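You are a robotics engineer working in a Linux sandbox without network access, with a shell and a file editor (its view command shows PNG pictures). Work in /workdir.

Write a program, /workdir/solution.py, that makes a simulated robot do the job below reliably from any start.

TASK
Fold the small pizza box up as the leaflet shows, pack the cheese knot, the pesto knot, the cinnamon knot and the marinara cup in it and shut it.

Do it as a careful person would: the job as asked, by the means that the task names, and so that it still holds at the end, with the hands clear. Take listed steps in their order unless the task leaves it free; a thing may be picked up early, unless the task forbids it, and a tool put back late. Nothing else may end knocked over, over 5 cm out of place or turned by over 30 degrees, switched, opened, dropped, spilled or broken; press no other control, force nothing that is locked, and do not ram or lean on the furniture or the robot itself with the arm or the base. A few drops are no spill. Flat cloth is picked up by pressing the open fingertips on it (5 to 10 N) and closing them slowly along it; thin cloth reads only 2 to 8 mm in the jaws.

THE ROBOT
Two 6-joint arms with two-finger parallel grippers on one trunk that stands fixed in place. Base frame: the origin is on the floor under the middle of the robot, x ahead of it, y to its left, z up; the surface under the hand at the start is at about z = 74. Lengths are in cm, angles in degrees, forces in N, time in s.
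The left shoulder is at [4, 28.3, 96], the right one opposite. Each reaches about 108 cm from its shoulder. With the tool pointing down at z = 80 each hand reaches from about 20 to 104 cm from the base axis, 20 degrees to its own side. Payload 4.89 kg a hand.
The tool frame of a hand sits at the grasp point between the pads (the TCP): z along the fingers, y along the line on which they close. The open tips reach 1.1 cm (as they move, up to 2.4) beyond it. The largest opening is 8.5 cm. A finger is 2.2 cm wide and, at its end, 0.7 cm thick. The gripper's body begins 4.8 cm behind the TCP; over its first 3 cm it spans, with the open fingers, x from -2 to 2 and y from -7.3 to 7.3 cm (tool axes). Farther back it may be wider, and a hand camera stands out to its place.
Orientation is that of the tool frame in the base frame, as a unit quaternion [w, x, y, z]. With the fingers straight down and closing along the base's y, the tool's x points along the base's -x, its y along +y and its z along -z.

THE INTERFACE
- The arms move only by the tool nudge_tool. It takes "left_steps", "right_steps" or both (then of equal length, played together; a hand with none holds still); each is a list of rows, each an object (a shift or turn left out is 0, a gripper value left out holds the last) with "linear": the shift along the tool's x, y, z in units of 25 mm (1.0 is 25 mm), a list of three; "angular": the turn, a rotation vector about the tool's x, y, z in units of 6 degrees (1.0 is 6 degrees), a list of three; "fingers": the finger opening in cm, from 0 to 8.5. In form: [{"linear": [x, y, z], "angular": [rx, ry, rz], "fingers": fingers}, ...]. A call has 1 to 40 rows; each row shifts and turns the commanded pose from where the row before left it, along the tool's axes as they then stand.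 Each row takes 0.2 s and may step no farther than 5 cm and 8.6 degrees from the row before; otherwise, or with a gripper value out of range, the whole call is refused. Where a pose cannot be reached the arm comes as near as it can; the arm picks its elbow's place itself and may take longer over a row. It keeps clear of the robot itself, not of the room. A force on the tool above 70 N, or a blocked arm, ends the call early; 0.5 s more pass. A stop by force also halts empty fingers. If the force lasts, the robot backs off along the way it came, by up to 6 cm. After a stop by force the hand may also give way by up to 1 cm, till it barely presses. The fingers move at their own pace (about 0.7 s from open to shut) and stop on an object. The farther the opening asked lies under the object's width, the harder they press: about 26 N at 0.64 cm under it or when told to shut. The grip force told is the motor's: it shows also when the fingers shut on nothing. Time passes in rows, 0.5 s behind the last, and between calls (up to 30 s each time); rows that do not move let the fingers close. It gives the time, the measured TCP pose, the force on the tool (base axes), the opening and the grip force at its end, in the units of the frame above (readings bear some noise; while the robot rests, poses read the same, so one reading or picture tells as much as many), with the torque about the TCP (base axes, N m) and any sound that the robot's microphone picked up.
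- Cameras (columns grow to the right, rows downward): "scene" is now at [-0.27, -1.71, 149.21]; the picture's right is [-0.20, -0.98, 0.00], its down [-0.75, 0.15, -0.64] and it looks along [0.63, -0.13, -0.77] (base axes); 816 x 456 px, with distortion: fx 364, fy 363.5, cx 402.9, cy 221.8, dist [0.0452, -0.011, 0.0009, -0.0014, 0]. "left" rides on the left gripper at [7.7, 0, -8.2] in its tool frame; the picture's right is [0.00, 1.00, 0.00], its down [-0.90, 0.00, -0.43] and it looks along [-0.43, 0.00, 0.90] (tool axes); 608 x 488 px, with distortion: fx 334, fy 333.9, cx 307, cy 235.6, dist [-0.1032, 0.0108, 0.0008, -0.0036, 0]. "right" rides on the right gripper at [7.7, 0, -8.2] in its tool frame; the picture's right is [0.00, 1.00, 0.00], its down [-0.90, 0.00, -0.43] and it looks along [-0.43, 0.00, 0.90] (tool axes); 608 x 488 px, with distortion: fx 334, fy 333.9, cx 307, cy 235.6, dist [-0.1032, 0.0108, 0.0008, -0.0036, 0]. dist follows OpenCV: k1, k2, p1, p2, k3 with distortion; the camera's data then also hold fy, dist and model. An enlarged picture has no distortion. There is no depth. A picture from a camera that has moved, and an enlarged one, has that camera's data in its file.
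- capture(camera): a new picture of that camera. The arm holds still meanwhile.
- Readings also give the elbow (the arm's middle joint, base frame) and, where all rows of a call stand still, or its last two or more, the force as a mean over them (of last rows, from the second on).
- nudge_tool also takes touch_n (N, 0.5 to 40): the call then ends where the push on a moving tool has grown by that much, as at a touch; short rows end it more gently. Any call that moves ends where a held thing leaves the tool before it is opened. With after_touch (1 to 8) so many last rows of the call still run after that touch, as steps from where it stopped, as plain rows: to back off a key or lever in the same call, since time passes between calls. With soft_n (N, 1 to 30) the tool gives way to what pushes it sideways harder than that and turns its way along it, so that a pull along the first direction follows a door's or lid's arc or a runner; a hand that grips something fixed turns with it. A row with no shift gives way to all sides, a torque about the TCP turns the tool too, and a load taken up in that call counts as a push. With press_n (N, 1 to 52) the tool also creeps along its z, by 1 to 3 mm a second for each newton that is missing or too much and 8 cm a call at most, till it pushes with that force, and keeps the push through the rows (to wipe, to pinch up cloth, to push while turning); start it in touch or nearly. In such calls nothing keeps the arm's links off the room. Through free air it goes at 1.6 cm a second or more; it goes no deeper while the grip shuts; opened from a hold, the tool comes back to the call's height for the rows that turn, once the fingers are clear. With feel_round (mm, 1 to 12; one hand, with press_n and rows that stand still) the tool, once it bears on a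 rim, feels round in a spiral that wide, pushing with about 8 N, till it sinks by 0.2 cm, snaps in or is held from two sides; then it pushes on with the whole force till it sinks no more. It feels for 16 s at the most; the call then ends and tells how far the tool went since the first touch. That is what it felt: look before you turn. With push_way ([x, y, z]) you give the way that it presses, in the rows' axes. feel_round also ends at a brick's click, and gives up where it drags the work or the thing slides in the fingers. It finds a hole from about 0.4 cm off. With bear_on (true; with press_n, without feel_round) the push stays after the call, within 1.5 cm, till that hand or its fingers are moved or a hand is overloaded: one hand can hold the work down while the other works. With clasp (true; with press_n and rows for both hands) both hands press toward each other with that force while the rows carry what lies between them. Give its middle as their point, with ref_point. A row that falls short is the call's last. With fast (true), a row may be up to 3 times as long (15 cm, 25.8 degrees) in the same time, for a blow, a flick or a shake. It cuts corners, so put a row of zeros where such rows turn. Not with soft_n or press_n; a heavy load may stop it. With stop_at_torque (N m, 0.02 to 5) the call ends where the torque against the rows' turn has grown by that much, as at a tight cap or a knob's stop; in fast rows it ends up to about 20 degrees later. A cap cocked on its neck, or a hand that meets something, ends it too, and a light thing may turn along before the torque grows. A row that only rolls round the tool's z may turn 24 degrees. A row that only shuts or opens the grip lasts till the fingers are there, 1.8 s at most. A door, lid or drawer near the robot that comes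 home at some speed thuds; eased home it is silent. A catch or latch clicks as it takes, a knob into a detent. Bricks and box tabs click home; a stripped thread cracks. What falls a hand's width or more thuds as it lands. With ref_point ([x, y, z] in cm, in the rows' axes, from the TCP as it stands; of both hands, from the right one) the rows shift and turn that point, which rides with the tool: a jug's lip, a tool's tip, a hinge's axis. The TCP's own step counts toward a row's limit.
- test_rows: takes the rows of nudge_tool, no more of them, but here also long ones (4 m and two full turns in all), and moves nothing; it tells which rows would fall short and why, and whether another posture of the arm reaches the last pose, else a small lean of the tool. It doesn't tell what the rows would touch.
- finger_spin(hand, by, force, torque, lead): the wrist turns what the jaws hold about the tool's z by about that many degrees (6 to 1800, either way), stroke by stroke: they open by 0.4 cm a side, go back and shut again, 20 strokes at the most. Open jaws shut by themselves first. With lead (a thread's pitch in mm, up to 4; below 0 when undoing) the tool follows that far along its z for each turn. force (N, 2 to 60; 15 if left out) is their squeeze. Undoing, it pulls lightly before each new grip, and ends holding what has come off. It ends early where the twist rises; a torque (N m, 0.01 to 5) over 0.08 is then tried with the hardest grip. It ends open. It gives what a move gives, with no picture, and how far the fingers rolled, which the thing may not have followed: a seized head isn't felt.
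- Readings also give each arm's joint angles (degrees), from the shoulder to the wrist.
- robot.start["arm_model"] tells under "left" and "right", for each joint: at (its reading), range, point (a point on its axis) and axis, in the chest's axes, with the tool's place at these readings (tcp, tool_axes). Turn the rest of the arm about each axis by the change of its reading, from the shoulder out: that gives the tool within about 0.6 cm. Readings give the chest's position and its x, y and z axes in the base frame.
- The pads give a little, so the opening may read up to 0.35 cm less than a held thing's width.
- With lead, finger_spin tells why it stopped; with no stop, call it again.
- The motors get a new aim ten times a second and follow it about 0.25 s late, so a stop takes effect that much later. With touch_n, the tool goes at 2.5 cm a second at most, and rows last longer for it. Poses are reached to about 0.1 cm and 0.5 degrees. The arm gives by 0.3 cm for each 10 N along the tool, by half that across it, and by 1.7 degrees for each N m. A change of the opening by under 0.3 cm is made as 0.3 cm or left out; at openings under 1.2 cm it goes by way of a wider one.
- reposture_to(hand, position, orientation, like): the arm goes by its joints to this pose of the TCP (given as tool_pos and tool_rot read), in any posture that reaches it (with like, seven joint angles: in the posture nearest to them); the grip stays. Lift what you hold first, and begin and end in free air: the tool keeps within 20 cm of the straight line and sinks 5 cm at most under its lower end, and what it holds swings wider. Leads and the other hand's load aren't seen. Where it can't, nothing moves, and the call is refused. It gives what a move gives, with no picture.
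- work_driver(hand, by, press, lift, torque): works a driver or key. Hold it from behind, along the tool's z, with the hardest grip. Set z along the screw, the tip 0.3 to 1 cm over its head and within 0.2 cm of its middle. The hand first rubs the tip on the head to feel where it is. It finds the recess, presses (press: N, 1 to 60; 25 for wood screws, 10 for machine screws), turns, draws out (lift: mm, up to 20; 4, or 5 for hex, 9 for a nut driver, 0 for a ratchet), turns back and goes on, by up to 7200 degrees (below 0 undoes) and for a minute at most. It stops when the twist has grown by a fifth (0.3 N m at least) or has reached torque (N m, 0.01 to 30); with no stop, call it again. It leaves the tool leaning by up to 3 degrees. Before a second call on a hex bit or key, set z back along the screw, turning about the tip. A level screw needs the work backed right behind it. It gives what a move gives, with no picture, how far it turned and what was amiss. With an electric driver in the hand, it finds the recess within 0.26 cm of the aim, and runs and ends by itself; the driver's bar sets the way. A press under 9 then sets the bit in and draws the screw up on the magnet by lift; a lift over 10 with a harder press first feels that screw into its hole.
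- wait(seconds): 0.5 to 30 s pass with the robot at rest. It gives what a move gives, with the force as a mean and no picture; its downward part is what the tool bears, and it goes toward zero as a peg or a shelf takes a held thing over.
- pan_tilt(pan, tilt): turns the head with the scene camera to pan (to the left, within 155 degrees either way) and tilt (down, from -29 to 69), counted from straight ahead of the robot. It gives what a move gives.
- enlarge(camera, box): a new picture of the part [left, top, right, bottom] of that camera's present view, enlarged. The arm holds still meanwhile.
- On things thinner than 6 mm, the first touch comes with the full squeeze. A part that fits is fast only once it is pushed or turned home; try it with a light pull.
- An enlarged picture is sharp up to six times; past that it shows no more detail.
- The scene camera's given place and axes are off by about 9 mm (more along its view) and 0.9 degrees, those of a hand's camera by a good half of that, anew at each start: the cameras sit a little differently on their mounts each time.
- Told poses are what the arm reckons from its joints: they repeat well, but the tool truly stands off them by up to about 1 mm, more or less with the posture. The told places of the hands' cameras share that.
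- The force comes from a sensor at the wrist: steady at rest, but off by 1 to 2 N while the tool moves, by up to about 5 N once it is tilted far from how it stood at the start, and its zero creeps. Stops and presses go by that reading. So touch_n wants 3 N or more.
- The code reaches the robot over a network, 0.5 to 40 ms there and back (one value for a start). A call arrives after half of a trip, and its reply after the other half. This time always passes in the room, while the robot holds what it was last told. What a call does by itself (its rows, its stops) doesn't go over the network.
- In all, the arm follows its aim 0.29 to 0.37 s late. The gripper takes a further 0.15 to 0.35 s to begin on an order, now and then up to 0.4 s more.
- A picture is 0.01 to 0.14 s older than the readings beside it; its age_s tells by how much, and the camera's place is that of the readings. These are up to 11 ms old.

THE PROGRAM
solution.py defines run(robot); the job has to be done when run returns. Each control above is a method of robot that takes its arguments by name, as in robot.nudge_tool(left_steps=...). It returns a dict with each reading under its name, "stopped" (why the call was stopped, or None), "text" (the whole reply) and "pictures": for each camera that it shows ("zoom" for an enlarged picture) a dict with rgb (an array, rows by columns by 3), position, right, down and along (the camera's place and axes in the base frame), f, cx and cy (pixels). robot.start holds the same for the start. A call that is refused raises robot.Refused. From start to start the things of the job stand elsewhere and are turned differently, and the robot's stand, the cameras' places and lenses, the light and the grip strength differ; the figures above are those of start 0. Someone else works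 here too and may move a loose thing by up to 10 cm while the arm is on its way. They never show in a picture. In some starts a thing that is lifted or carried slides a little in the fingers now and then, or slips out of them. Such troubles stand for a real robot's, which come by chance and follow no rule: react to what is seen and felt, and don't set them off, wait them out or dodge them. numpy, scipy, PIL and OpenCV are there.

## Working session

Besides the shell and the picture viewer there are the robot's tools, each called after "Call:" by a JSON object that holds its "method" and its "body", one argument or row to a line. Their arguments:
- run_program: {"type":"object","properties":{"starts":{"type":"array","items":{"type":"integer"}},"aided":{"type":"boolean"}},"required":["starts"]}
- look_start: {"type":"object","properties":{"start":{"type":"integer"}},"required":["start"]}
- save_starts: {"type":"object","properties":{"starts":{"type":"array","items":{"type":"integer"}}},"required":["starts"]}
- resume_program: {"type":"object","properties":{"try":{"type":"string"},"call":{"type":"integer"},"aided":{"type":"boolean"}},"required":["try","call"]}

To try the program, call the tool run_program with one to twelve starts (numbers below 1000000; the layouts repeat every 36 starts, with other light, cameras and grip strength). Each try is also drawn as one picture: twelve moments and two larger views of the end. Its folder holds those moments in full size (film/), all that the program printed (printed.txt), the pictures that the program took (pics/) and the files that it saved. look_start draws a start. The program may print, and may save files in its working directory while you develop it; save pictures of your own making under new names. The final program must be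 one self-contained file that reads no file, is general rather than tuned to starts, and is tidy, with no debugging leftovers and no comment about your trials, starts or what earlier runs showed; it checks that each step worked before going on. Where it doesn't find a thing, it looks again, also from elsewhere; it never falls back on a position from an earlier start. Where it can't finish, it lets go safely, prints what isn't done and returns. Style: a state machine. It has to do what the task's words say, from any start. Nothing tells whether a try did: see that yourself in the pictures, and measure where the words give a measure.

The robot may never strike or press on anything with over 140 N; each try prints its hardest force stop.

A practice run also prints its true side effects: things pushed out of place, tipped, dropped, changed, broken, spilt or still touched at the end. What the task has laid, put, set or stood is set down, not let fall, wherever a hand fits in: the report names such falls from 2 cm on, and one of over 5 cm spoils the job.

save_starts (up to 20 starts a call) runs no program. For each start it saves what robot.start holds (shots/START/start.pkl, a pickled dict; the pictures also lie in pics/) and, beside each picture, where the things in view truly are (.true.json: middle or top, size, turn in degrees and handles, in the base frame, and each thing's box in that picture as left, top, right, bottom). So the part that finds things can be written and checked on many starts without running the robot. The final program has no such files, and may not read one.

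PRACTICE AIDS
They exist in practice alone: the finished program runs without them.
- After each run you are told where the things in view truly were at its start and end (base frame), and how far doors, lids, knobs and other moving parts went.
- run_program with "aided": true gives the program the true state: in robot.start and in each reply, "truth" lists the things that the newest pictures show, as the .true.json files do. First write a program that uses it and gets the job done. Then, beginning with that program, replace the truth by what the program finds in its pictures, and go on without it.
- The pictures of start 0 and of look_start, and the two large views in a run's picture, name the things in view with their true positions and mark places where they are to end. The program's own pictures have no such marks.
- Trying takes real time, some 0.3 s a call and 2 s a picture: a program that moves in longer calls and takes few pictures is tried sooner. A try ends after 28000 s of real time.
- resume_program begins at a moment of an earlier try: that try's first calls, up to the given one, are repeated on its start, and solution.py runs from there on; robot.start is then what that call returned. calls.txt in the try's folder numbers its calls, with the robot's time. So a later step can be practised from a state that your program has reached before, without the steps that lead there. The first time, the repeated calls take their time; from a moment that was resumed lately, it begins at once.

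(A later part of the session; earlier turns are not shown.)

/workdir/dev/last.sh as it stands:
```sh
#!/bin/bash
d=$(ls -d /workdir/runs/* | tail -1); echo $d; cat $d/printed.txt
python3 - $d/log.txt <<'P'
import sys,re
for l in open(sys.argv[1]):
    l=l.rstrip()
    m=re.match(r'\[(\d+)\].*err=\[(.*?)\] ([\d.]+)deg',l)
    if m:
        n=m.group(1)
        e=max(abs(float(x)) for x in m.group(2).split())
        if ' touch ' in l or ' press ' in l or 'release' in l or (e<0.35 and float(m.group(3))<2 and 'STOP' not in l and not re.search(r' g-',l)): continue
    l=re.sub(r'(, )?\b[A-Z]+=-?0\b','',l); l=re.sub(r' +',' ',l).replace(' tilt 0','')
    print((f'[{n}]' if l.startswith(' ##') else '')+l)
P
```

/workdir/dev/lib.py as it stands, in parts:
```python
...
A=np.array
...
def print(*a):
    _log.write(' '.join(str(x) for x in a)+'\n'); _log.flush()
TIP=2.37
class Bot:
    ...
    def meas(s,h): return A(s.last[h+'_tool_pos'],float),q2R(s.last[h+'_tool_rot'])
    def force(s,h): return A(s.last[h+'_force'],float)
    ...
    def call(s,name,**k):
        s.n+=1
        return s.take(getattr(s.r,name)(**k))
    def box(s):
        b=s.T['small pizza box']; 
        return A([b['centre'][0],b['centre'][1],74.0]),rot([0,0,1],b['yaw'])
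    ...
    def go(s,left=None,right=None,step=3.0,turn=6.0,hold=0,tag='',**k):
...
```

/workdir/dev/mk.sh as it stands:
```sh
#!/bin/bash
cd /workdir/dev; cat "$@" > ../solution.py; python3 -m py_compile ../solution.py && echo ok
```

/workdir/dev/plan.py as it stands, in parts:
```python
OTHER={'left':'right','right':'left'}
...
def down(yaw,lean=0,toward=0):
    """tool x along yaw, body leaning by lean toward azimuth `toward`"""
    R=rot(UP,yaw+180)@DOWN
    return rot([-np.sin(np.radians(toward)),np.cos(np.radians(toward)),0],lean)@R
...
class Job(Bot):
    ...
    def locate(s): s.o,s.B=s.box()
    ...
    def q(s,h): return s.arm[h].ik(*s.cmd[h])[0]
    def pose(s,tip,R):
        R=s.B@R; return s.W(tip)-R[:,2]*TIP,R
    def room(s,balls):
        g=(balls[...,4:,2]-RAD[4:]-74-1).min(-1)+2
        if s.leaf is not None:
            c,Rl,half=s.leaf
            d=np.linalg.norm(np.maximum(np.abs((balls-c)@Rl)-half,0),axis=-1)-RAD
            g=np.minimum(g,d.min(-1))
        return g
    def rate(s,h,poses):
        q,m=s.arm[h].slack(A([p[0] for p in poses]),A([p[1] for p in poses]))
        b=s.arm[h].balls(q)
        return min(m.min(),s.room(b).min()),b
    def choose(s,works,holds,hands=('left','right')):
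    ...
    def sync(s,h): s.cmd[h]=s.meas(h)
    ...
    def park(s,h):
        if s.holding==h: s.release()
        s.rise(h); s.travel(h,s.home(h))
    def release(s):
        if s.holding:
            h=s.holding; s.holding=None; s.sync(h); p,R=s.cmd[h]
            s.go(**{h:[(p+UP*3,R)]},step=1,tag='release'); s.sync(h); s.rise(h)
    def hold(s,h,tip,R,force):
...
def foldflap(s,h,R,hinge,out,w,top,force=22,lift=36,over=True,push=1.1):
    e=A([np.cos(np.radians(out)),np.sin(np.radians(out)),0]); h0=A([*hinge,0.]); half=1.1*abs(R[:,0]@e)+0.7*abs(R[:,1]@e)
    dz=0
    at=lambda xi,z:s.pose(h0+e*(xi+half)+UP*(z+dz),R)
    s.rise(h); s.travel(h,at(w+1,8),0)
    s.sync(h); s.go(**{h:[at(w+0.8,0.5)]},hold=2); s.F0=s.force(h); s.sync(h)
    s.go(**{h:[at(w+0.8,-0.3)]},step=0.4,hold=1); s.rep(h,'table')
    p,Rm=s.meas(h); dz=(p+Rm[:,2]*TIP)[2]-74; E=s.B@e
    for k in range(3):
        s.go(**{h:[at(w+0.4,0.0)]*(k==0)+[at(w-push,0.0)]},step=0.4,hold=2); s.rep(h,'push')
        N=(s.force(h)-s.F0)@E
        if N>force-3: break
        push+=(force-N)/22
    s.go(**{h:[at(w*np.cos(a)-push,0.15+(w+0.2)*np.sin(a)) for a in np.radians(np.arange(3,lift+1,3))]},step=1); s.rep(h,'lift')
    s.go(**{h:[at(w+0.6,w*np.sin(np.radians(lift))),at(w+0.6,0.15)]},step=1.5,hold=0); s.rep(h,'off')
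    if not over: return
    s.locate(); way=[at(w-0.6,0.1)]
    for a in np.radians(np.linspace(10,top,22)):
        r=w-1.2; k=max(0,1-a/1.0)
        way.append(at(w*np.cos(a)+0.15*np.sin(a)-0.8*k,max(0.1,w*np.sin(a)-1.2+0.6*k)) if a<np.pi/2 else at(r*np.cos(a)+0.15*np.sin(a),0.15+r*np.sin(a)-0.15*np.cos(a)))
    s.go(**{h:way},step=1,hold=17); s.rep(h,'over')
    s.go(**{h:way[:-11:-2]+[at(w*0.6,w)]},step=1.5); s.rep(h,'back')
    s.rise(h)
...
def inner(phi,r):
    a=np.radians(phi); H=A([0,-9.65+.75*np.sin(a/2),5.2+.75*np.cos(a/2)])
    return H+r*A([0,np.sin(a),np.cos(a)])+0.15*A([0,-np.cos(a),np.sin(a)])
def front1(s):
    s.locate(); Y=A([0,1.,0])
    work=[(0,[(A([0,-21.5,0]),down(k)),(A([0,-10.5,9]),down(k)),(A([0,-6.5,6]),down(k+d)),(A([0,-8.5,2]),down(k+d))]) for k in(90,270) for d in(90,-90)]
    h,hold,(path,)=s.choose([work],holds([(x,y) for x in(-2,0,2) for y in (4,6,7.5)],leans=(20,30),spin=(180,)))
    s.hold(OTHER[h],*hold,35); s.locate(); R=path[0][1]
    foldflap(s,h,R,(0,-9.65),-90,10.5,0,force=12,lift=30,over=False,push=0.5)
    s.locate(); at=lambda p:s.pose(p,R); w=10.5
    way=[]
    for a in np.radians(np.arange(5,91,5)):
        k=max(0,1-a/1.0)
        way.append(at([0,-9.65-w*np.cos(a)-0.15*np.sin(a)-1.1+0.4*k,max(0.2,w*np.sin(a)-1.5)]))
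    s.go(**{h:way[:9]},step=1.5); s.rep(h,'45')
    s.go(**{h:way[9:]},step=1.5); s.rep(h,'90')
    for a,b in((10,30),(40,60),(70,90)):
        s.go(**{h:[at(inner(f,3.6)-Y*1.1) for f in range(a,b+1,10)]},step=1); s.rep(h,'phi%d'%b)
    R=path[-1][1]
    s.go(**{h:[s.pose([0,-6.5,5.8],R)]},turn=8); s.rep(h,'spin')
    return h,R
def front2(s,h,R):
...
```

```bash
/workdir/dev/last.sh | sed 's/ box \[/ [/' | cut -c1-220 | awk '/choose/{n++} n>=5 || /back|push/'
```

```text
[16] ## push tip [15.43 -0.15 0.05] F [18.91 0.26 6.5 ] [70.5, -1.8, 74.1] -161.0 | 
[17] ## push tip [15.4 -0.2 0.02] F [20.1 -0.89 6.3 ] [70.6, -1.8, 74.1] -161.0 | 
[22] ## back tip [13.16 0.03 5.07] F [ 0.13 0.06 -0.6 ] [70.6, -1.8, 74.1] -161.0 | , RBE=-1, RFE=-1, RS=77
[34] ## push tip [-15.31 0.05 0.3 ] F [-27.12 4.16 1.1 ] [70.3, -1.9, 74.1] -161.0 | , LS=3, RBE=-1, RFE=-1, RS=77
[39] ## back tip [-13.3 0.04 5.16] F [-0.13 -0.06 -0.4 ] [70.3, -1.9, 74.1] -161.0 | , LS=76, RBE=-1, RFE=-1, RS=77
choose 3.855312725912684 left hold (2, 7.5, 0.3) z [ 0.3 -0.17 -0.94] x [ 0.81 -0.47 0.34] work [(array([ 0., 0., -1.]), array([0., 1., 0.]))]
[78] ## table tip [ 0.12 -22.05 -0.01] F [ 2.58 -1.73 7. ] [70.6, -1.9, 74.1] -161.0 | , LBE=86, LS=72, RBE=84, RFE=86, RS=73
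[79] t=216.3 left p=[63.64 18.27 76.42] err=[-0.1 0.55 0.06] 1.1deg F=[-5.7 15.1 3.2] op=0.0 gf=13.2
[79] ## push tip [ 0.11 -21.41 0.05] F [ 0.51 -15.72 2.9 ] [70.7, -1.9, 74.1] -161.0 | , LBE=86, LFE=85, LS=72, RBE=84, RFE=86, RS=73
[80] ## lift tip [ 0.21 -19.53 5.52] F [-0.57 -0.12 -0.1 ] [70.7, -2.0, 74.1] -161.0 | , FW=1, LBE=86, LFE=85, LS=72, RBE=84, RFE=86, RS=73
[81] ## off tip [ 0.16 -22. 0.2 ] F [ 0.16 -0.16 -0.3 ] [70.7, -2.0, 74.1] -161.0 | , FW=1, LBE=86, LFE=85, LS=72, RBE=84, RFE=86, RS=73
[82] ## 45 tip [ 0.14 -18.24 5.94] F [ 0.15 -0.79 -0.3 ] [70.8, -2.0, 74.1] -161.0 | , FW=1, IW=1, LBE=86, LFE=85, LS=72, RBE=84, RFE=86, RS=73, WT=1
[83] ## 90 tip [ 0.09 -10.91 9.05] F [-0.19 0.07 -0.1 ] [70.8, -2.0, 74.1] -161.0 | , FW=1, IW=1, LBE=86, LFE=85, LS=72, RBE=84, RFE=86, RS=73, WT=1
[84] ## phi30 tip [ 0.04 -8.9 9.13] F [ 0.02 -0.85 0. ] [70.8, -2.0, 74.1] -161.0 | , FW=1, IW=1, LBE=86, LFE=85, LS=72, RBE=84, RFE=86, RS=73, WT=1
[85] ## phi60 tip [ 0.12 -7.37 7.81] F [ 0.5 -0.38 0.1 ] [70.8, -2.0, 74.1] -161.0 | , FW=1, IW=1, LBE=86, LFE=85, LS=72, RBE=84, RFE=86, RS=73, WT=1
[86] ## phi90 tip [ 0.05 -6.64 5.88] F [-0.09 0.03 0.1 ] [70.8, -2.0, 74.1] -161.0 | , FW=1, IW=1, LBE=86, LFE=85, LS=72, RBE=84, RFE=86, RS=73, WT=1
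[87] t=231.3 left p=[68.67 4.32 82.2 ] err=[0.09 0.17 0.03] 44.2deg F=[-0.3 0.6 -0.1] op=0.0 gf=17.9
 ['left hand out of reach, approached as far as the arm can: row 7 (row 7: joint 6 at its end (1 is at the shoulder); short by 0.1 cm and 7.0 degrees)']
[87] ## spin tip [-0.04 -6.67 5.83] F [ 0.12 -0.25 -0.4 ] [70.8, -2.0, 74.1] -161.0 | , FW=1, IW=1, LBE=86, LFE=85, LS=72, RBE=84, RFE=86, RS=73, WT=1
[88] t=233.6 left p=[69.34 5.88 82.22] err=[1.31 0.13 0.05] 44.3deg F=[ 0.2 0.5 -0.1] op=3.46 gf=0.0
[88] ## open tip [-1.19 -7.93 5.85] F [-0.32 0. -0.4 ] [70.8, -2.0, 74.1] -161.0 | , FW=1, IW=1, LBE=86, LFE=85, LS=72, RBE=84, RFE=86, RS=73, WT=1
[89] t=234.8 left p=[69.34 5.8 80.9 ] err=[1.29 0.09 0.03] 44.3deg F=[-0.3 0.3 -0.1] op=3.46 gf=0.0
[89] ## down tip [-1.16 -7.85 4.53] F [ 0.22 0.03 -0.4 ] [70.8, -2.0, 74.1] -161.0 | , FW=1, IW=1, LBE=86, LFE=85, LS=72, RBE=84, RFE=86, RS=73, WT=1
[90] t=236.1 left p=[69.29 5.85 79.63] err=[1.24 0.14 0.06] 44.3deg F=[ 0. 0.6 -0.2] op=3.46 gf=0.0
[90] ## down tip [-1.13 -7.92 3.26] F [-0.16 -0.16 -0.5 ] [70.8, -2.0, 74.1] -161.0 | , FW=1, IW=1, LBE=86, LFE=85, LS=72, RBE=84, RFE=86, RS=73, WT=1
[91] t=237.3 left p=[69.3 5.85 78.4 ] err=[1.25 0.14 0.03] 44.3deg F=[-0.5 0.5 0.9] op=3.46 gf=0.1
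[91] ## down tip [-1.14 -7.91 2.03] F [ 0.35 -0.22 0.6 ] [70.8, -2.0, 74.1] -161.0 | , FW=1, IW=1, LBE=86, LFE=85, LS=72, RBE=84, RFE=86, RS=73, WT=1
[92] t=239.1 left p=[69.75 6.64 78.16] err=[ 2. 0.08 -0.01] 44.3deg F=[-0.6 0.5 -0.1] op=1.55 gf=0.1
[92] ## shut tip [-1.81 -8.52 1.79] F [ 0.44 -0.26 -0.4 ] [70.8, -2.0, 74.1] -161.0 | , FW=1, IW=1, LBE=86, LFE=85, LS=72, RBE=84, RFE=86, RS=73, WT=1
[93] t=241.2 left p=[69.81 6.85 78.2 ] err=[2.13 0.09 0.03] 44.3deg F=[-0.5 0.5 0.4] op=0.0 gf=18.6
[93] ## squeeze tip [-1.94 -8.7 1.83] F [ 0.35 -0.22 0.1 ] [70.8, -2.0, 74.1] -161.0 | , FW=1, IW=1, LBE=86, LFE=85, LS=72, RBE=84, RFE=86, RS=73, WT=1
[94] t=243.4 left p=[69.79 6.86 78.2 ] err=[2.11 0.1 0.03] 44.3deg F=[-0.4 0.8 0.4] op=2.99 gf=0.1
[94] ## let tip [-1.92 -8.7 1.83] F [ 0.15 -0.48 0.1 ] [70.8, -2.0, 74.1] -161.0 | , FW=1, IW=1, LBE=86, LFE=75, LS=72, RBE=84, RFE=86, RS=73, WT=1
[95] t=244.8 rise left p=[69.85 6.8 88.39] err=[2.17 0.04 0.02] 44.3deg F=[-0.2 0.7 0.2] op=2.99 gf=0.1
[95] ## up tip [-1.96 -8.63 12.02] F [-0. -0.32 -0.1 ] [70.8, -2.0, 74.1] -161.0 | , FW=1, LBE=86, LFE=75, LS=72, RBE=84, RFE=86, RS=73, WT=1
wall 412.07589507102966
```

```bash
cd /workdir/dev; cat > e8.py <<'P'

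def run(robot):
    s=Job(robot); s.locate(); s.F0=A([0,0,0.]); h='left'; R=down(90); w=10.5
    at=lambda xi,z:s.pose(A([0,-9.65-xi-1.1,z]),R)
    def ang(): return ' '.join(f"{k}={s.T[k]['now']}" for k in('front wall','wall top','inner wall'))
    def rep(t):
        p,Rm=s.meas(h); o,B=s.box(); print('   ##',t,B.T@(p+Rm[:,2]*TIP-o),B.T@s.force(h),ang())
    s.go(left=[at(w+0.8,0.3)],hold=1); s.sync(h)
    s.go(left=[at(w+0.4,0.0),at(w-0.4,0.0)],step=0.4,hold=1); rep('push')
    for z in(0.1,0.2,0.3,0.45,0.6,0.8,1.2,1.8):
        s.go(left=[at(w-0.4,z)],step=0.2); rep('up')
    s.go(left=[at(w+0.8,1.8),at(w+0.8,0.05)],hold=1); rep('off')
P
./mk.sh lib.py kin.py plan.py e8.py
```

```text
ok
```

Call:
{"method": "resume_program", "body": {
  "try": "018_start13",
  "call": 77,
  "aided": true
}}

```text
start 13: the program ran to its end; ended at 224 s after 11 calls; force stops 0; side effects: knot box is still touched; picture: runs/019_start13/film.png
truly, at the start (base frame, cm): small pizza box middle [72.6, -3.1, 74.1], turned -162.0 degrees; cheese knot middle [60.9, 28.3, 75.7], turned 111.0 degrees; small pizza box inside top [72.7, -3.3, 74.3], turned -162.0 degrees; pesto knot middle [57.9, 36.1, 75.7], turned 161.0 degrees; cinnamon knot middle [53.1, 25.3, 75.7], turned -149.0 degrees; marinara cup middle [50.0, 33.1, 75.7], turned 111.0 degrees; small pizza box right side middle [61.5, -6.7, 74.1], turned to 0.0 degrees (shut 90.0, open 0.0); order tray middle [55.5, 30.7, 74.6], turned 111.0 degrees; small pizza box right front ear middle [57.8, 5.0, 74.1], turned to -0.0 degrees (shut 90.0, open 0.0); small pizza box right back ear middle [65.2, -18.3, 74.1], turned to 0.0 degrees (shut 90.0, open 0.0); small pizza box front wall middle [68.9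, 8.5, 74.1], turned to -0.0 degrees (shut 90.0, open 0.0); small pizza box wall top middle [68.1, 11.3, 74.1], turned to -0.0 degrees (shut 90.0, open 0.0); small pizza box back wall middle [76.3, -14.8, 74.1], turned to -0.0 degrees (shut 90.0, open 0.0); small pizza box inner wall middle [67.2, 14.0, 74.1], turned to 0.0 degrees (shut 90.0, open 0.0); small pizza box right lid wing middle [69.8, -29.5, 74.1], turned to 0.0 degrees (shut 90.0, open 0.0); small pizza box left side middle [83.8, 0.4, 74.1], turned to -0.0 degrees (shut 90.0, open 0.0)
truly, at the end (base frame, cm): small pizza box middle [70.7, -2.0, 74.1], turned -161.0 degrees; cheese knot middle [60.9, 28.3, 75.7], turned 111.0 degrees; small pizza box inside top [70.8, -2.1, 74.3], turned -161.0 degrees; pesto knot middle [57.9, 36.1, 75.7], turned 161.0 degrees; cinnamon knot middle [53.1, 25.3, 75.7], turned -149.0 degrees; marinara cup middle [50.0, 33.1, 75.7], turned 111.0 degrees; small pizza box inner wall middle [64.8, 15.0, 74.2], turned to 0.9 degrees (shut 90.0, open 0.0); small pizza box back wall middle [74.7, -13.5, 74.1], turned to 0.0 degrees (shut 90.0, open 0.0); small pizza box right back ear middle [67.1, -13.4, 77.4], turned to 84.4 degrees (shut 90.0, open 0.0); small pizza box wall top middle [65.7, 12.3, 74.2], turned to 0.7 degrees (shut 90.0, open 0.0); small pizza box left back ear middle [80.7, -8.6, 77.5], turned to 85.9 degrees (shut 90.0, open 0.0); small pizza box front wall middle [66.7, 9.6, 74.1], turned to -0.0 degrees (shut 90.0, open 0.0); small pizza box right side middle [61.4, -5.2, 76.6], turned to 73.0 degrees (shut 90.0, open 0.0); small pizza box left side middle [80.1, 1.3, 76.6], turned to 71.8 degrees (shut 90.0, open 0.0); order tray middle [55.5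, 30.7, 74.6], turned 111.0 degrees; small pizza box right front ear middle [60.9, 4.7, 77.4], turned to 86.1 degrees (shut 90.0, open 0.0)
truly, parts that move: small pizza box right side turns from 90 (shut) to 0 (open) degrees: 0 at the start, 0 to 134.9 on the way, 73 at the end; small pizza box right front ear turns from 90 (shut) to 0 (open) degrees: -0 at the start, -1.2 to 152.1 on the way, 86.1 at the end; small pizza box right back ear turns from 90 (shut) to 0 (open) degrees: 0 at the start, -1.2 to 149.3 on the way, 84.4 at the end; small pizza box front wall turns from 90 (shut) to 0 (open) degrees: -0 at the start, -0 to 6 on the way, -0 at the end; small pizza box wall top turns from 90 (shut) to 0 (open) degrees: -0 at the start, -0 to 4.1 on the way, 0.7 at the end; small pizza box back wall turns from 90 (shut) to 0 (open) degrees: -0 at the start, -0 to -0 on the way, 0 at the end; small pizza box inner wall turns from 90 (shut) to 0 (open) degrees: 0 at the start, 0 to 3.5 on the way, 0.9 at the end; small pizza box right lid wing turns from 90 (shut) to 0 (open) degrees: 0 at the start, 0 to 0 on the way, -0 at the end
```

```bash
/workdir/dev/last.sh | grep '##' | cut -c1-160
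```

```text
[2] ## push [ 0.04 -21.42 0.02] [ -0.56 -15.46 1. ] front wall=0.0 wall top=0.0 inner wall=0.0
[3] ## up [ 0.03 -21.41 0.02] [ -0.53 -15.05 1.1 ] front wall=-0.0 wall top=0.0 inner wall=0.0
[4] ## up [ 0.03 -21.38 0.13] [ -1.52 -13.33 -0.1 ] front wall=0.5 wall top=0.1 inner wall=0.0
[5] ## up [ 0.08 -21.48 0.18] [ -1.43 -13.68 -0.3 ] front wall=0.8 wall top=0.2 inner wall=0.1
[6] ## up [ 0.11 -21.48 0.36] [ -1.18 -10.49 0.3 ] front wall=1.5 wall top=0.5 inner wall=0.3
[7] ## up [ 0.11 -21.45 0.55] [ -0.83 -10.4 0.2 ] front wall=2.1 wall top=0.9 inner wall=0.7
[8] ## up [ 0.09 -21.44 0.73] [ -0.86 -10.17 0.3 ] front wall=2.6 wall top=1.5 inner wall=1.1
[9] ## up [ 0.08 -21.36 1.15] [-0.38 -9.7 0.3 ] front wall=3.6 wall top=2.7 inner wall=2.3
[10] ## up [ 0.08 -21.31 1.82] [-0.57 -6.26 -0.3 ] front wall=6.0 wall top=4.1 inner wall=3.5
[11] ## off [ 0.13 -22.24 0.13] [-0.01 -0.95 0.2 ] front wall=-0.0 wall top=0.7 inner wall=0.9
```

```bash
cd /workdir/dev; python3 - <<'P'
s=open('plan.py').read()
s=s.replace("""    s.go(**{h:[at(w*np.cos(a)-push,0.15+(w+0.2)*np.sin(a)) for a in np.radians(np.arange(3,lift+1,3))]},step=1); s.rep(h,'lift')""",
"""    zs=np.cumsum(np.minimum(0.08*1.18**np.arange(40),0.45)); zs=zs[zs<w*np.sin(np.radians(lift))]
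    s.go(**{h:[at(np.sqrt(w*w-z*z)-push,z) for z in zs]},step=1); s.rep(h,'lift')""")
s=s.replace("return min(m.min(),s.room(b).min()),b","return min(m.min(),s.room(b).min(),-9 if np.ptp(q[:,5])>200 else 9),b")
s=s.replace("""    s.hold(OTHER[h],*hold,35); s.locate(); R=path[0][1]""","""    if not s.holding: s.hold(OTHER[h],*hold,35)
    s.locate(); R=path[0][1]""")
open('plan.py','w').write(s)
open('e8.py','w').write('''
def run(robot):
    s=Job(robot); s.locate(); t0=time.time(); s.holding='right'
    h,R=front1(s); front2(s,h,R)
    s.release(); s.park('left'); s.park('right')
    s.call('enlarge',camera='scene',box=[300,150,560,290]); print('wall',time.time()-t0)
''')
P
./mk.sh lib.py kin.py plan.py e8.py
```

```text
ok
```

Call:
{"method": "resume_program", "body": {
  "try": "018_start13",
  "call": 77,
  "aided": true
}}

```text
start 13: the program ran to its end; ended at 260 s after 26 calls; force stops 0; side effects: none; picture: runs/020_start13/film.png
truly, at the start (base frame, cm): small pizza box middle [72.6, -3.1, 74.1], turned -162.0 degrees; cheese knot middle [60.9, 28.3, 75.7], turned 111.0 degrees; small pizza box inside top [72.7, -3.3, 74.3], turned -162.0 degrees; pesto knot middle [57.9, 36.1, 75.7], turned 161.0 degrees; cinnamon knot middle [53.1, 25.3, 75.7], turned -149.0 degrees; marinara cup middle [50.0, 33.1, 75.7], turned 111.0 degrees; small pizza box right side middle [61.5, -6.7, 74.1], turned to 0.0 degrees (shut 90.0, open 0.0); order tray middle [55.5, 30.7, 74.6], turned 111.0 degrees; small pizza box right front ear middle [57.8, 5.0, 74.1], turned to -0.0 degrees (shut 90.0, open 0.0); small pizza box right back ear middle [65.2, -18.3, 74.1], turned to 0.0 degrees (shut 90.0, open 0.0); small pizza box front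 wall middle [68.9, 8.5, 74.1], turned to -0.0 degrees (shut 90.0, open 0.0); small pizza box wall top middle [68.1, 11.3, 74.1], turned to -0.0 degrees (shut 90.0, open 0.0); small pizza box back wall middle [76.3, -14.8, 74.1], turned to -0.0 degrees (shut 90.0, open 0.0); small pizza box inner wall middle [67.2, 14.0, 74.1], turned to 0.0 degrees (shut 90.0, open 0.0); small pizza box right lid wing middle [69.8, -29.5, 74.1], turned to 0.0 degrees (shut 90.0, open 0.0); small pizza box left side middle [83.8, 0.4, 74.1], turned to -0.0 degrees (shut 90.0, open 0.0)
truly, at the end (base frame, cm): small pizza box middle [70.7, -2.0, 74.1], turned -161.0 degrees; cheese knot middle [60.9, 28.3, 75.7], turned 111.0 degrees; small pizza box inside top [70.8, -2.1, 74.3], turned -161.0 degrees; pesto knot middle [57.9, 36.1, 75.7], turned 161.0 degrees; cinnamon knot middle [53.1, 25.3, 75.7], turned -149.0 degrees; marinara cup middle [50.0, 33.1, 75.7], turned 111.0 degrees; order tray middle [55.5, 30.7, 74.6], turned 111.0 degrees; small pizza box right lid wing middle [68.6, -28.4, 74.1], turned to -0.0 degrees (shut 90.0, open 0.0); small pizza box right back ear middle [67.1, -13.4, 77.4], turned to 84.4 degrees (shut 90.0, open 0.0); small pizza box inner wall middle [64.8, 15.0, 74.2], turned to -0.8 degrees (shut 90.0, open 0.0)
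truly, parts that move: small pizza box right side turns from 90 (shut) to 0 (open) degrees: 0 at the start, 0 to 73 on the way, 73 at the end; small pizza box right front ear turns from 90 (shut) to 0 (open) degrees: -0 at the start, -0 to 86.1 on the way, 86 at the end; small pizza box right back ear turns from 90 (shut) to 0 (open) degrees: 0 at the start, 0 to 84.4 on the way, 84.4 at the end; small pizza box front wall turns from 90 (shut) to 0 (open) degrees: -0 at the start, -0 to 13.9 on the way, 0.6 at the end; small pizza box wall top turns from 90 (shut) to 0 (open) degrees: -0 at the start, -0 to 15.7 on the way, 0.2 at the end; small pizza box back wall turns from 90 (shut) to 0 (open) degrees: -0 at the start, -0 to -0 on the way, 0 at the end; small pizza box inner wall turns from 90 (shut) to 0 (open) degrees: 0 at the start, -0.8 to 14 on the way, -0.8 at the end; small pizza box right lid wing turns from 90 (shut) to 0 (open) degrees: 0 at the start, 0 to 0 on the way, -0 at the end
```

```bash
/workdir/dev/last.sh | sed 's/ box \[/ [/; s/[LR]BE=[0-9]*, //g' | cut -c1-220
```

```text
/workdir/runs/020_start13
choose 3.855312725912684 left hold (2, 7.5, 0.3) z [ 0.3 -0.17 -0.94] x [ 0.81 -0.47 0.34] work [(array([ 0., 0., -1.]), array([0., 1., 0.]))]
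[4] ## table tip [ 0.04 -22.05 -0.02] F [ 2.33 -0.91 7.1 ] [70.6, -1.9, 74.1] -161.0 | , LFE=85, LS=72, RFE=86, RS=73
[5] t=220.7 left p=[63.65 18.27 76.37] err=[-0.09 0.55 0.02] 1.1deg F=[-5.9 15. 3.7] op=0.0 gf=13.3
[5] ## push tip [ 0.1 -21.41 0. ] F [ 0.92 -15.44 3.3 ] [70.7, -1.9, 74.1] -161.0 | , LFE=85, LS=72, RFE=86, RS=73
[6] ## lift tip [ 0.06 -19.91 4.98] F [-0.99 -7.17 1. ] [70.7, -2.0, 74.1] -161.0 | , FW=14, IW=14, LFE=85, LS=72, RFE=86, RS=73, WT=16
[7] ## off tip [ 0.14 -22.01 0.14] F [ 0.16 -0.16 -0.3 ] [70.7, -2.0, 74.1] -161.0 | , IW=-1, LFE=85, LS=72, RFE=86, RS=73
[8] ## 45 tip [ 0.08 -18.23 5.9 ] F [ 0.32 -0. -0.2 ] [70.8, -2.0, 74.1] -161.0 | , FW=1, IW=-1, LFE=85, LS=72, RFE=86, RS=73
[9] ## 90 tip [ 0.07 -10.96 8.97] F [ 0.48 0.15 -0.8 ] [70.8, -2.0, 74.1] -161.0 | , FW=1, IW=-1, LFE=85, LS=72, RFE=86, RS=73
[10] ## phi30 tip [ 0.09 -8.92 9.03] F [-0. -0.32 0. ] [70.8, -2.0, 74.1] -161.0 | , FW=1, IW=-1, LFE=85, LS=72, RFE=86, RS=73
[11] ## phi60 tip [ 0.03 -7.32 7.78] F [ 0.54 0.03 -0.2 ] [70.8, -2.0, 74.1] -161.0 | , FW=1, IW=-1, LFE=85, LS=72, RFE=86, RS=73
[12] ## phi90 tip [ 0.08 -6.65 5.79] F [ 0.16 0.16 -0.2 ] [70.8, -2.0, 74.1] -161.0 | , FW=1, IW=-1, LFE=85, LS=72, RFE=86, RS=73
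[13] ## spin tip [-0.01 -6.53 5.7 ] F [ 0.57 0.12 -0.2 ] [70.8, -2.0, 74.1] -161.0 | , FW=1, IW=-1, LFE=85, LS=72, RFE=86, RS=73
[14] ## open tip [ 0.06 -8.22 5.72] F [ 0. 0. -0.4] [70.8, -2.0, 74.1] -161.0 | , FW=1, IW=-1, LFE=85, LS=72, RFE=86, RS=73
[15] ## down tip [ 0.02 -8.22 4.43] F [ 0.32 -0. -0.2 ] [70.8, -2.0, 74.1] -161.0 | , FW=1, IW=-1, LFE=85, LS=72, RFE=86, RS=73
[16] ## down tip [ 0.06 -8.11 3.15] F [ 0.15 -0.48 -0.3 ] [70.8, -2.0, 74.1] -161.0 | , FW=1, IW=-1, LFE=85, LS=72, RFE=86, RS=73
[17] ## down tip [-0.02 -8.21 1.93] F [ 0.53 -0.29 -0.1 ] [70.8, -2.0, 74.1] -161.0 | , FW=1, IW=-1, LFE=85, LS=72, RFE=86, RS=73
[18] ## shut tip [ 0.02 -9.06 1.74] F [0.04 1.04 0.4 ] [70.8, -2.0, 74.1] -161.0 | , FW=1, IW=-1, LFE=85, LS=72, RFE=86, RS=73
[19] ## squeeze tip [ 0.03 -9.31 1.74] F [-0.07 -0.19 -0.1 ] [70.8, -2.0, 74.1] -161.0 | , FW=1, IW=-1, LFE=85, LS=72, RFE=86, RS=73
[20] ## let tip [ 0. -9.21 1.71] F [0.38 0.19 0.1 ] [70.8, -1.9, 74.1] -161.0 | , FW=1, IW=-1, LFE=85, LS=72, RFE=86, RS=73
[21] ## up tip [ 0.04 -9.19 11.87] F [ 0.09 -0.03 -0.4 ] [70.8, -1.9, 74.1] -161.0 | , FW=1, IW=-1, LFE=85, LS=72, RFE=86, RS=73
wall 78.3068916797638
```

```bash
cd /workdir/dev; python3 - <<'P'
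s=open('plan.py').read()
s=s.replace("""    s.go(**{h:[at(w+0.6,w*np.sin(np.radians(lift))),at(w+0.6,0.15)]},step=1.5,hold=0); s.rep(h,'off')
    if not over: return
    s.locate(); way=[at(w-0.6,0.1)]
    for a in np.radians(np.linspace(10,top,22)):
        r=w-1.2; k=max(0,1-a/1.0)""","""    if not over: return
    way=[]
    for a in np.radians(np.linspace(lift+8,top,16)):
        r=w-1.2; k=max(0,1-(a-0.7)/0.6)""")
s=s.replace("-0.8*k,max(0.1,w*np.sin(a)-1.2+0.6*k))","-push*k,max(0.1,w*np.sin(a)-1.2+0.7*k))").replace("way[:-11:-2]","way[:-12:-2]")
s=s.replace("np.arange(5,91,5)):\n        k=max(0,1-a/1.0)","np.arange(35,91,5)):\n        k=max(0,1-(a-.6)/.5)").replace("-1.1+0.4*k,max(0.2,w*np.sin(a)-1.5)]","-1.1+0.5*k,min(8.2,w*np.sin(a)-1.8+0.8*k)]")
s=s.replace("way[:9]","way[:6]").replace("way[9:]","way[6:]").replace("s.rep(h,'45')","s.rep(h,'60')").replace("inner(f,3.6)","inner(f,3.3)")
open('plan.py','w').write(s)
P
./mk.sh lib.py kin.py plan.py e8.py
```

```text
ok
```

Call:
{"method": "resume_program", "body": {
  "try": "018_start13",
  "call": 77,
  "aided": true
}}

```text
start 13: the program ran to its end; ended at 258 s after 25 calls; force stops 0; side effects: none; picture: runs/021_start13/film.png
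truly, at the start (base frame, cm): small pizza box middle [72.6, -3.1, 74.1], turned -162.0 degrees; cheese knot middle [60.9, 28.3, 75.7], turned 111.0 degrees; small pizza box inside top [72.7, -3.3, 74.3], turned -162.0 degrees; pesto knot middle [57.9, 36.1, 75.7], turned 161.0 degrees; cinnamon knot middle [53.1, 25.3, 75.7], turned -149.0 degrees; marinara cup middle [50.0, 33.1, 75.7], turned 111.0 degrees; small pizza box right side middle [61.5, -6.7, 74.1], turned to 0.0 degrees (shut 90.0, open 0.0); order tray middle [55.5, 30.7, 74.6], turned 111.0 degrees; small pizza box right front ear middle [57.8, 5.0, 74.1], turned to -0.0 degrees (shut 90.0, open 0.0); small pizza box right back ear middle [65.2, -18.3, 74.1], turned to 0.0 degrees (shut 90.0, open 0.0); small pizza box front wall middle [68.9, 8.5, 74.1], turned to -0.0 degrees (shut 90.0, open 0.0); small pizza box wall top middle [68.1, 11.3, 74.1], turned to -0.0 degrees (shut 90.0, open 0.0); small pizza box back wall middle [76.3, -14.8, 74.1], turned to -0.0 degrees (shut 90.0, open 0.0); small pizza box inner wall middle [67.2, 14.0, 74.1], turned to 0.0 degrees (shut 90.0, open 0.0); small pizza box right lid wing middle [69.8, -29.5, 74.1], turned to 0.0 degrees (shut 90.0, open 0.0); small pizza box left side middle [83.8, 0.4, 74.1], turned to -0.0 degrees (shut 90.0, open 0.0)
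truly, at the end (base frame, cm): small pizza box middle [70.7, -2.0, 74.2], turned -161.0 degrees; cheese knot middle [60.9, 28.3, 75.7], turned 111.0 degrees; small pizza box inside top [70.7, -2.1, 74.3], turned -161.0 degrees; pesto knot middle [57.9, 36.1, 75.7], turned 161.0 degrees; cinnamon knot middle [53.1, 25.3, 75.7], turned -149.0 degrees; marinara cup middle [50.0, 33.1, 75.7], turned 111.0 degrees; order tray middle [55.5, 30.7, 74.6], turned 111.0 degrees; small pizza box right lid wing middle [68.7, -28.4, 74.1], turned to -0.0 degrees (shut 90.0, open 0.0); small pizza box right back ear middle [67.1, -13.4, 77.4], turned to 84.4 degrees (shut 90.0, open 0.0); small pizza box inner wall middle [64.7, 14.9, 74.7], turned to -0.6 degrees (shut 90.0, open 0.0)
truly, parts that move: small pizza box right side turns from 90 (shut) to 0 (open) degrees: 0 at the start, 0 to 73 on the way, 73 at the end; small pizza box right front ear turns from 90 (shut) to 0 (open) degrees: -0 at the start, -0 to 86.1 on the way, 86 at the end; small pizza box right back ear turns from 90 (shut) to 0 (open) degrees: 0 at the start, 0 to 84.4 on the way, 84.4 at the end; small pizza box front wall turns from 90 (shut) to 0 (open) degrees: -0 at the start, -0 to 13.2 on the way, 0 at the end; small pizza box wall top turns from 90 (shut) to 0 (open) degrees: -0 at the start, -0 to 16.3 on the way, 9.5 at the end; small pizza box back wall turns from 90 (shut) to 0 (open) degrees: -0 at the start, -0 to -0 on the way, -0 at the end; small pizza box inner wall turns from 90 (shut) to 0 (open) degrees: 0 at the start, -0.6 to 14.3 on the way, -0.6 at the end; small pizza box right lid wing turns from 90 (shut) to 0 (open) degrees: 0 at the start, 0 to 0 on the way, -0 at the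 end
```

```bash
/workdir/dev/last.sh | sed 's/ box \[/ [/; s/[LR]BE=[0-9]*, //g' | cut -c1-220
```

```text
/workdir/runs/021_start13
choose 3.855312725912684 left hold (2, 7.5, 0.3) z [ 0.3 -0.17 -0.94] x [ 0.81 -0.47 0.34] work [(array([ 0., 0., -1.]), array([0., 1., 0.]))]
[4] ## table tip [ 0.02 -22.11 -0.02] F [ 0.14 -1.42 9. ] [70.6, -1.9, 74.1] -161.0 | , LFE=85, LS=72, RFE=86, RS=73
[5] t=220.7 left p=[63.61 18.25 76.38] err=[-0.13 0.53 0.03] 1.0deg F=[-5.3 16.4 4. ] op=0.0 gf=12.8
[5] ## push tip [ 0.13 -21.4 0.01] F [ -0.42 -16.57 4.1 ] [70.7, -1.9, 74.1] -161.0 | , LFE=85, LS=72, RFE=86, RS=73
[6] ## lift tip [ 0.1 -19.85 5. ] F [-1.11 -6.28 1.3 ] [70.7, -2.0, 74.1] -161.0 | , FW=13, IW=14, LFE=85, LS=72, RFE=86, RS=73, WT=16
[7] ## 60 tip [ -0.05 -16.05 7.3 ] F [ 0.15 -0.48 0. ] [70.7, -2.0, 74.1] -161.0 | , IW=-1, LFE=85, LS=72, RFE=86, RS=73, WT=10
[8] ## 90 tip [ -0.01 -10.87 8.12] F [-0.63 0.01 0.5 ] [70.7, -2.0, 74.1] -161.0 | , IW=-1, LFE=85, LS=72, RFE=86, RS=73, WT=10
[9] ## phi30 tip [ 0.1 -9. 8.78] F [-0.19 -0.25 -0.1 ] [70.8, -2.0, 74.1] -161.0 | , IW=-1, LFE=85, LS=72, RFE=86, RS=73, WT=10
[10] ## phi60 tip [ 0.04 -7.56 7.61] F [0.16 0.16 0.6 ] [70.8, -2.0, 74.1] -161.0 | , IW=-1, LFE=85, LS=72, RFE=86, RS=73, WT=10
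[11] ## phi90 tip [ 0.06 -6.91 5.79] F [-0.44 -0.06 0.4 ] [70.8, -2.0, 74.1] -161.0 | , IW=-1, LFE=85, LS=72, RFE=86, RS=73, WT=10
[12] ## spin tip [ 0.02 -6.59 5.65] F [-0.38 0.13 0. ] [70.8, -2.0, 74.1] -161.0 | , IW=-1, LFE=85, LS=72, RFE=86, RS=73, WT=10
[13] ## open tip [ 0.05 -8.21 5.67] F [-0.09 0.03 0.4 ] [70.8, -2.0, 74.1] -161.0 | , IW=-1, LFE=85, LS=72, RFE=86, RS=73, WT=10
[14] ## down tip [ 0.01 -8.23 4.42] F [0.07 0.51 0.5 ] [70.8, -2.0, 74.1] -161.0 | , IW=-1, LFE=85, LS=72, RFE=86, RS=73, WT=10
[15] ## down tip [ 0.04 -8.17 3.08] F [ 0.19 -0.07 0.4 ] [70.8, -2.0, 74.1] -161.0 | , IW=-1, LFE=85, LS=72, RFE=86, RS=73, WT=10
[16] ## down tip [ 0. -8.18 1.95] F [-0.16 0.16 0.7 ] [70.8, -2.0, 74.1] -161.0 | , IW=-1, LFE=85, LS=72, RFE=86, RS=73, WT=10
[17] ## shut tip [ 0.04 -9.12 1.68] F [-0.09 0.35 0.2 ] [70.8, -2.0, 74.1] -161.0 | , IW=-1, LFE=85, LS=72, RFE=86, RS=73, WT=10
[18] ## squeeze tip [ 0.06 -9.21 1.71] F [0.17 0.79 0.7 ] [70.8, -1.9, 74.1] -161.0 | , IW=-1, LFE=85, LS=72, RFE=86, RS=73, WT=10
[19] ## let tip [ 0.04 -9.22 1.72] F [-0.15 0.79 0.1 ] [70.8, -1.9, 74.1] -161.0 | , IW=-1, LFE=85, LS=72, RFE=86, RS=73, WT=10
[20] ## up tip [ 0.13 -9.23 11.94] F [-0.16 0.16 -0.1 ] [70.8, -1.9, 74.1] -161.0 | , IW=-1, LFE=85, LS=72, RFE=86, RS=73, WT=10
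wall 70.02152895927429
```

```bash
cd /workdir/dev; python3 - <<'P'
s=open('plan.py').read()
s=s.replace("""    if not over: return
    way=[]
    for a in np.radians(np.linspace(lift+8,top,16)):
        r=w-1.2; k=max(0,1-(a-0.7)/0.6)""","""    z=zs[-1]
    if not over: z=4.5; s.go(**{h:[at(7.7,z)]},step=0.3,hold=3); s.rep(h,'curl')
    s.go(**{h:[at(w+0.6,z),at(w+0.6,0.15)]},step=1.5,hold=0); s.rep(h,'off')
    if not over: return
    s.locate(); way=[at(w-0.6,0.1)]
    for a in np.radians(np.linspace(10,top,22)):
        r=w-1.2; k=max(0,1-a/1.0)""")
s=s.replace("-push*k,max(0.1,w*np.sin(a)-1.2+0.7*k))","-0.8*k,max(0.1,w*np.sin(a)-1.2+0.6*k))").replace("way[:-12:-2]","way[:-11:-2]")
s=s.replace("np.arange(35,91,5)):\n        k=max(0,1-(a-.6)/.5)","np.arange(6,91,4)):\n        k=max(0,1-a/1.2)").replace("-1.1+0.5*k,min(8.2,w*np.sin(a)-1.8+0.8*k)]","-1.1+0.8*k,min(8.2,w*np.sin(a)-2.3+1.3*k)]")
s=s.replace("way[:6]","way[:10]").replace("way[6:]","way[10:]").replace("s.rep(h,'60')","s.rep(h,'42')").replace("lift=30,over=False,push=0.5","lift=20,over=False,push=0.55")
open('plan.py','w').write(s)
P
./mk.sh lib.py kin.py plan.py e8.py
```

```text
ok
```

Call:
{"method": "resume_program", "body": {
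  "try": "018_start13",
  "call": 77,
  "aided": true
}}

```text
start 13: the program ran to its end; ended at 272 s after 28 calls; force stops 0; side effects: none; picture: runs/022_start13/film.png
truly, at the start (base frame, cm): small pizza box middle [72.6, -3.1, 74.1], turned -162.0 degrees; cheese knot middle [60.9, 28.3, 75.7], turned 111.0 degrees; small pizza box inside top [72.7, -3.3, 74.3], turned -162.0 degrees; pesto knot middle [57.9, 36.1, 75.7], turned 161.0 degrees; cinnamon knot middle [53.1, 25.3, 75.7], turned -149.0 degrees; marinara cup middle [50.0, 33.1, 75.7], turned 111.0 degrees; small pizza box right side middle [61.5, -6.7, 74.1], turned to 0.0 degrees (shut 90.0, open 0.0); order tray middle [55.5, 30.7, 74.6], turned 111.0 degrees; small pizza box right front ear middle [57.8, 5.0, 74.1], turned to -0.0 degrees (shut 90.0, open 0.0); small pizza box right back ear middle [65.2, -18.3, 74.1], turned to 0.0 degrees (shut 90.0, open 0.0); small pizza box front wall middle [68.9, 8.5, 74.1], turned to -0.0 degrees (shut 90.0, open 0.0); small pizza box wall top middle [68.1, 11.3, 74.1], turned to -0.0 degrees (shut 90.0, open 0.0); small pizza box back wall middle [76.3, -14.8, 74.1], turned to -0.0 degrees (shut 90.0, open 0.0); small pizza box inner wall middle [67.2, 14.0, 74.1], turned to 0.0 degrees (shut 90.0, open 0.0); small pizza box right lid wing middle [69.8, -29.5, 74.1], turned to 0.0 degrees (shut 90.0, open 0.0); small pizza box left side middle [83.8, 0.4, 74.1], turned to -0.0 degrees (shut 90.0, open 0.0)
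truly, at the end (base frame, cm): small pizza box middle [70.9, -2.6, 74.1], turned -161.0 degrees; cheese knot middle [60.9, 28.3, 75.7], turned 111.0 degrees; small pizza box inside top [71.0, -2.8, 74.3], turned -161.0 degrees; pesto knot middle [57.9, 36.1, 75.7], turned 161.0 degrees; cinnamon knot middle [53.1, 25.3, 75.7], turned -149.0 degrees; marinara cup middle [50.0, 33.1, 75.7], turned 111.0 degrees; order tray middle [55.5, 30.7, 74.6], turned 111.0 degrees; small pizza box right lid wing middle [68.8, -29.1, 74.1], turned to -0.0 degrees (shut 90.0, open 0.0); small pizza box right back ear middle [67.6, -14.0, 77.3], turned to 84.3 degrees (shut 90.0, open 0.0); small pizza box inner wall middle [67.1, 8.5, 81.2], turned to 18.8 degrees (shut 90.0, open 0.0); small pizza box wall top middle [66.8, 9.4, 78.6], turned to 40.6 degrees (shut 90.0, open 0.0)
truly, parts that move: small pizza box right side turns from 90 (shut) to 0 (open) degrees: 0 at the start, 0 to 89 on the way, 77.4 at the end; small pizza box right front ear turns from 90 (shut) to 0 (open) degrees: -0 at the start, -0 to 115.7 on the way, 86.1 at the end; small pizza box right back ear turns from 90 (shut) to 0 (open) degrees: 0 at the start, 0 to 84.4 on the way, 84.3 at the end; small pizza box front wall turns from 90 (shut) to 0 (open) degrees: -0 at the start, -0 to 93.6 on the way, 52.5 at the end; small pizza box wall top turns from 90 (shut) to 0 (open) degrees: -0 at the start, -0 to 73.1 on the way, 40.6 at the end; small pizza box back wall turns from 90 (shut) to 0 (open) degrees: -0 at the start, -0 to -0 on the way, 0 at the end; small pizza box inner wall turns from 90 (shut) to 0 (open) degrees: 0 at the start, 0 to 40.1 on the way, 18.8 at the end; small pizza box right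 lid wing turns from 90 (shut) to 0 (open) degrees: 0 at the start, 0 to 0 on the way, -0 at the end
```

```bash
/workdir/dev/last.sh | sed 's/ box \[/ [/; s/[LR]BE=[0-9]*, //g' | cut -c1-220
```

```text
/workdir/runs/022_start13
choose 3.855312725912684 left hold (2, 7.5, 0.3) z [ 0.3 -0.17 -0.94] x [ 0.81 -0.47 0.34] work [(array([ 0., 0., -1.]), array([0., 1., 0.]))]
[4] ## table tip [ 0.08 -22.12 -0.02] F [ 2.49 -3.82 9.5 ] [70.6, -1.9, 74.1] -161.0 | , LFE=85, LS=72, RFE=86, RS=73
[5] t=220.7 left p=[63.63 18.23 76.38] err=[-0.13 0.56 0.03] 1.1deg F=[-6.6 17.3 4. ] op=0.0 gf=12.8
[5] ## push tip [ 0.1 -21.47 0.01] F [ 0.55 -17.75 3.5 ] [70.7, -2.0, 74.1] -161.0 | , LFE=85, LS=72, RFE=86, RS=73
[6] ## lift tip [ 0.1 -20.7 3.2] F [ -2.19 -10.03 1.9 ] [70.7, -2.0, 74.1] -161.0 | , FW=5, IW=12, LFE=85, LS=72, RFE=86, RS=73, WT=13
[7] ## curl tip [ 0.07 -18.87 4.75] F [ 0.24 -8.22 7. ] [70.7, -2.0, 74.1] -161.0 | , IW=17, LFE=85, LS=72, RFE=86, RS=73, WT=43
[8] ## off tip [ 0.2 -21.93 0.05] F [ 0.6 -0.42 -0.2 ] [70.7, -2.0, 74.1] -161.0 | , IW=4, LFE=85, LS=72, RFE=86, RS=73, WT=18
[9] ## 42 tip [ 0.07 -18.29 5.14] F [-0.02 -1.9 -1.3 ] [70.8, -2.0, 74.1] -161.0 | , FW=17, IW=12, LFE=85, LS=72, RFE=86, RS=73, WT=36
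[10] ## 90 tip [ 0.06 -10.87 8.31] F [-0.02 -2.53 2.3 ] [70.8, -2.0, 74.1] -161.0 | , FW=63, IW=15, LFE=85, LS=72, RFE=86, RS=73, WT=48
[11] ## phi30 tip [ 0.08 -9.03 8.85] F [ 0.5 -1.02 1.1 ] [70.8, -2.0, 74.1] -161.0 | , FW=80, IW=10, LFE=86, LS=72, RFE=86, RS=73, WT=38
[12] ## phi60 tip [ 0.03 -7.46 7.81] F [ 0.25 -0.51 4. ] [70.8, -2.0, 74.1] -161.0 | , FW=87, IW=14, LFE=101, LS=72, RFE=100, RS=74, WT=46
[13] t=238.3 left p=[68.6 4.28 82.76] err=[ 0.15 -0.26 0.51] 0.6deg F=[ 0.2 -2.6 10.5] op=0.0 gf=12.7
[13] ## phi90 tip [ 0.02 -6.64 6.39] F [ 0.6 3.28 10. ] [70.8, -2.0, 74.1] -161.0 | , FW=93, IW=19, LFE=115, LS=79, RFE=113, RS=79, WT=56
[14] ## spin tip [-0.06 -6.39 6.14] F [-2.98 -0.35 6. ] [70.8, -2.0, 74.1] -161.0 | , FW=94, IW=19, LFE=118, LS=80, RFE=116, RS=80, WT=58
[15] ## open tip [-0.05 -8.09 6. ] F [-1.68 0.05 6.2 ] [70.8, -2.0, 74.1] -161.0 | , FW=93, IW=18, LFE=117, LS=80, RFE=115, RS=81, WT=59
[16] t=245.5 left p=[68.27 5.45 81.48] err=[ 0.22 -0.26 0.61] 0.7deg F=[ 0.4 -2.9 13.5] op=3.71 gf=3.8
[16] ## down tip [-0.05 -7.85 5.11] F [ 0.51 3.63 13. ] [70.8, -2.0, 74.1] -161.0 | , FW=91, IW=26, LFE=118, LS=87, RFE=115, RS=87, WT=68
[17] t=247.4 left p=[68.29 5.37 81.16] err=[ 0.24 -0.34 1.59] 1.2deg F=[-4.5 -1.7 32.7] op=4.18 gf=16.3
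[17] ## down tip [-0.05 -7.74 4.79] F [ 4.75 0.9 32.2 ] [70.8, -2.0, 74.1] -161.0 | , FW=91, IW=28, LFE=119, LS=88, RFE=116, RS=88, WT=67
[18] t=249.5 left p=[68.2 5.63 78.75] err=[ 0.15 -0.08 0.38] 0.5deg F=[ 0.7 1.3 10.1] op=5.4 gf=8.5
[18] ## down tip [-0.04 -8.06 2.38] F [-1.14 -0.24 9.6 ] [70.8, -2.0, 74.1] -161.0 | , FW=86, IW=40, LFE=106, LS=91, RFE=98, RS=89, WT=70
[19] ## shut tip [-0.04 -8.97 2.09] F [1.52 0.43 6.9 ] [70.8, -2.0, 74.1] -161.0 | , FW=77, IW=36, LFE=92, LS=88, RFE=88, RS=88, WT=73
[20] ## squeeze tip [-0.02 -9.12 2.06] F [-0.51 0.07 5.7 ] [70.8, -2.0, 74.1] -161.0 | , FW=76, IW=34, LFE=90, LS=87, RFE=88, RS=87, WT=73
[21] t=260.6 left p=[67.9 6.57 78.61] err=[ 0.22 -0.19 0.44] 0.4deg F=[-1.9 0.7 3.9] op=4.75 gf=4.2
[21] ## let tip [-0.06 -9.05 2.24] F [ 1.51 -0.52 3.4 ] [70.8, -2.0, 74.1] -161.0 | , FW=79, IW=32, LFE=93, LS=86, RFE=91, RS=86, WT=71
[22] t=261.6 rise left p=[67.68 6.7 83.51] err=[-0. -0.06 -4.86] 0.6deg F=[-0.8 0.3 0.1] op=3.35 gf=0.1 STOP stopped in row 3 (left hand): the held thing left the tool; the comman
[22] ## up tip [ 0.1 -9.24 7.14] F [ 0.6 0.22 -0.4 ] [70.8, -2.0, 74.1] -161.0 | , FW=73, IW=20, LFE=85, LS=76, RFE=86, RS=78, WT=47
wall 118.71870017051697
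```

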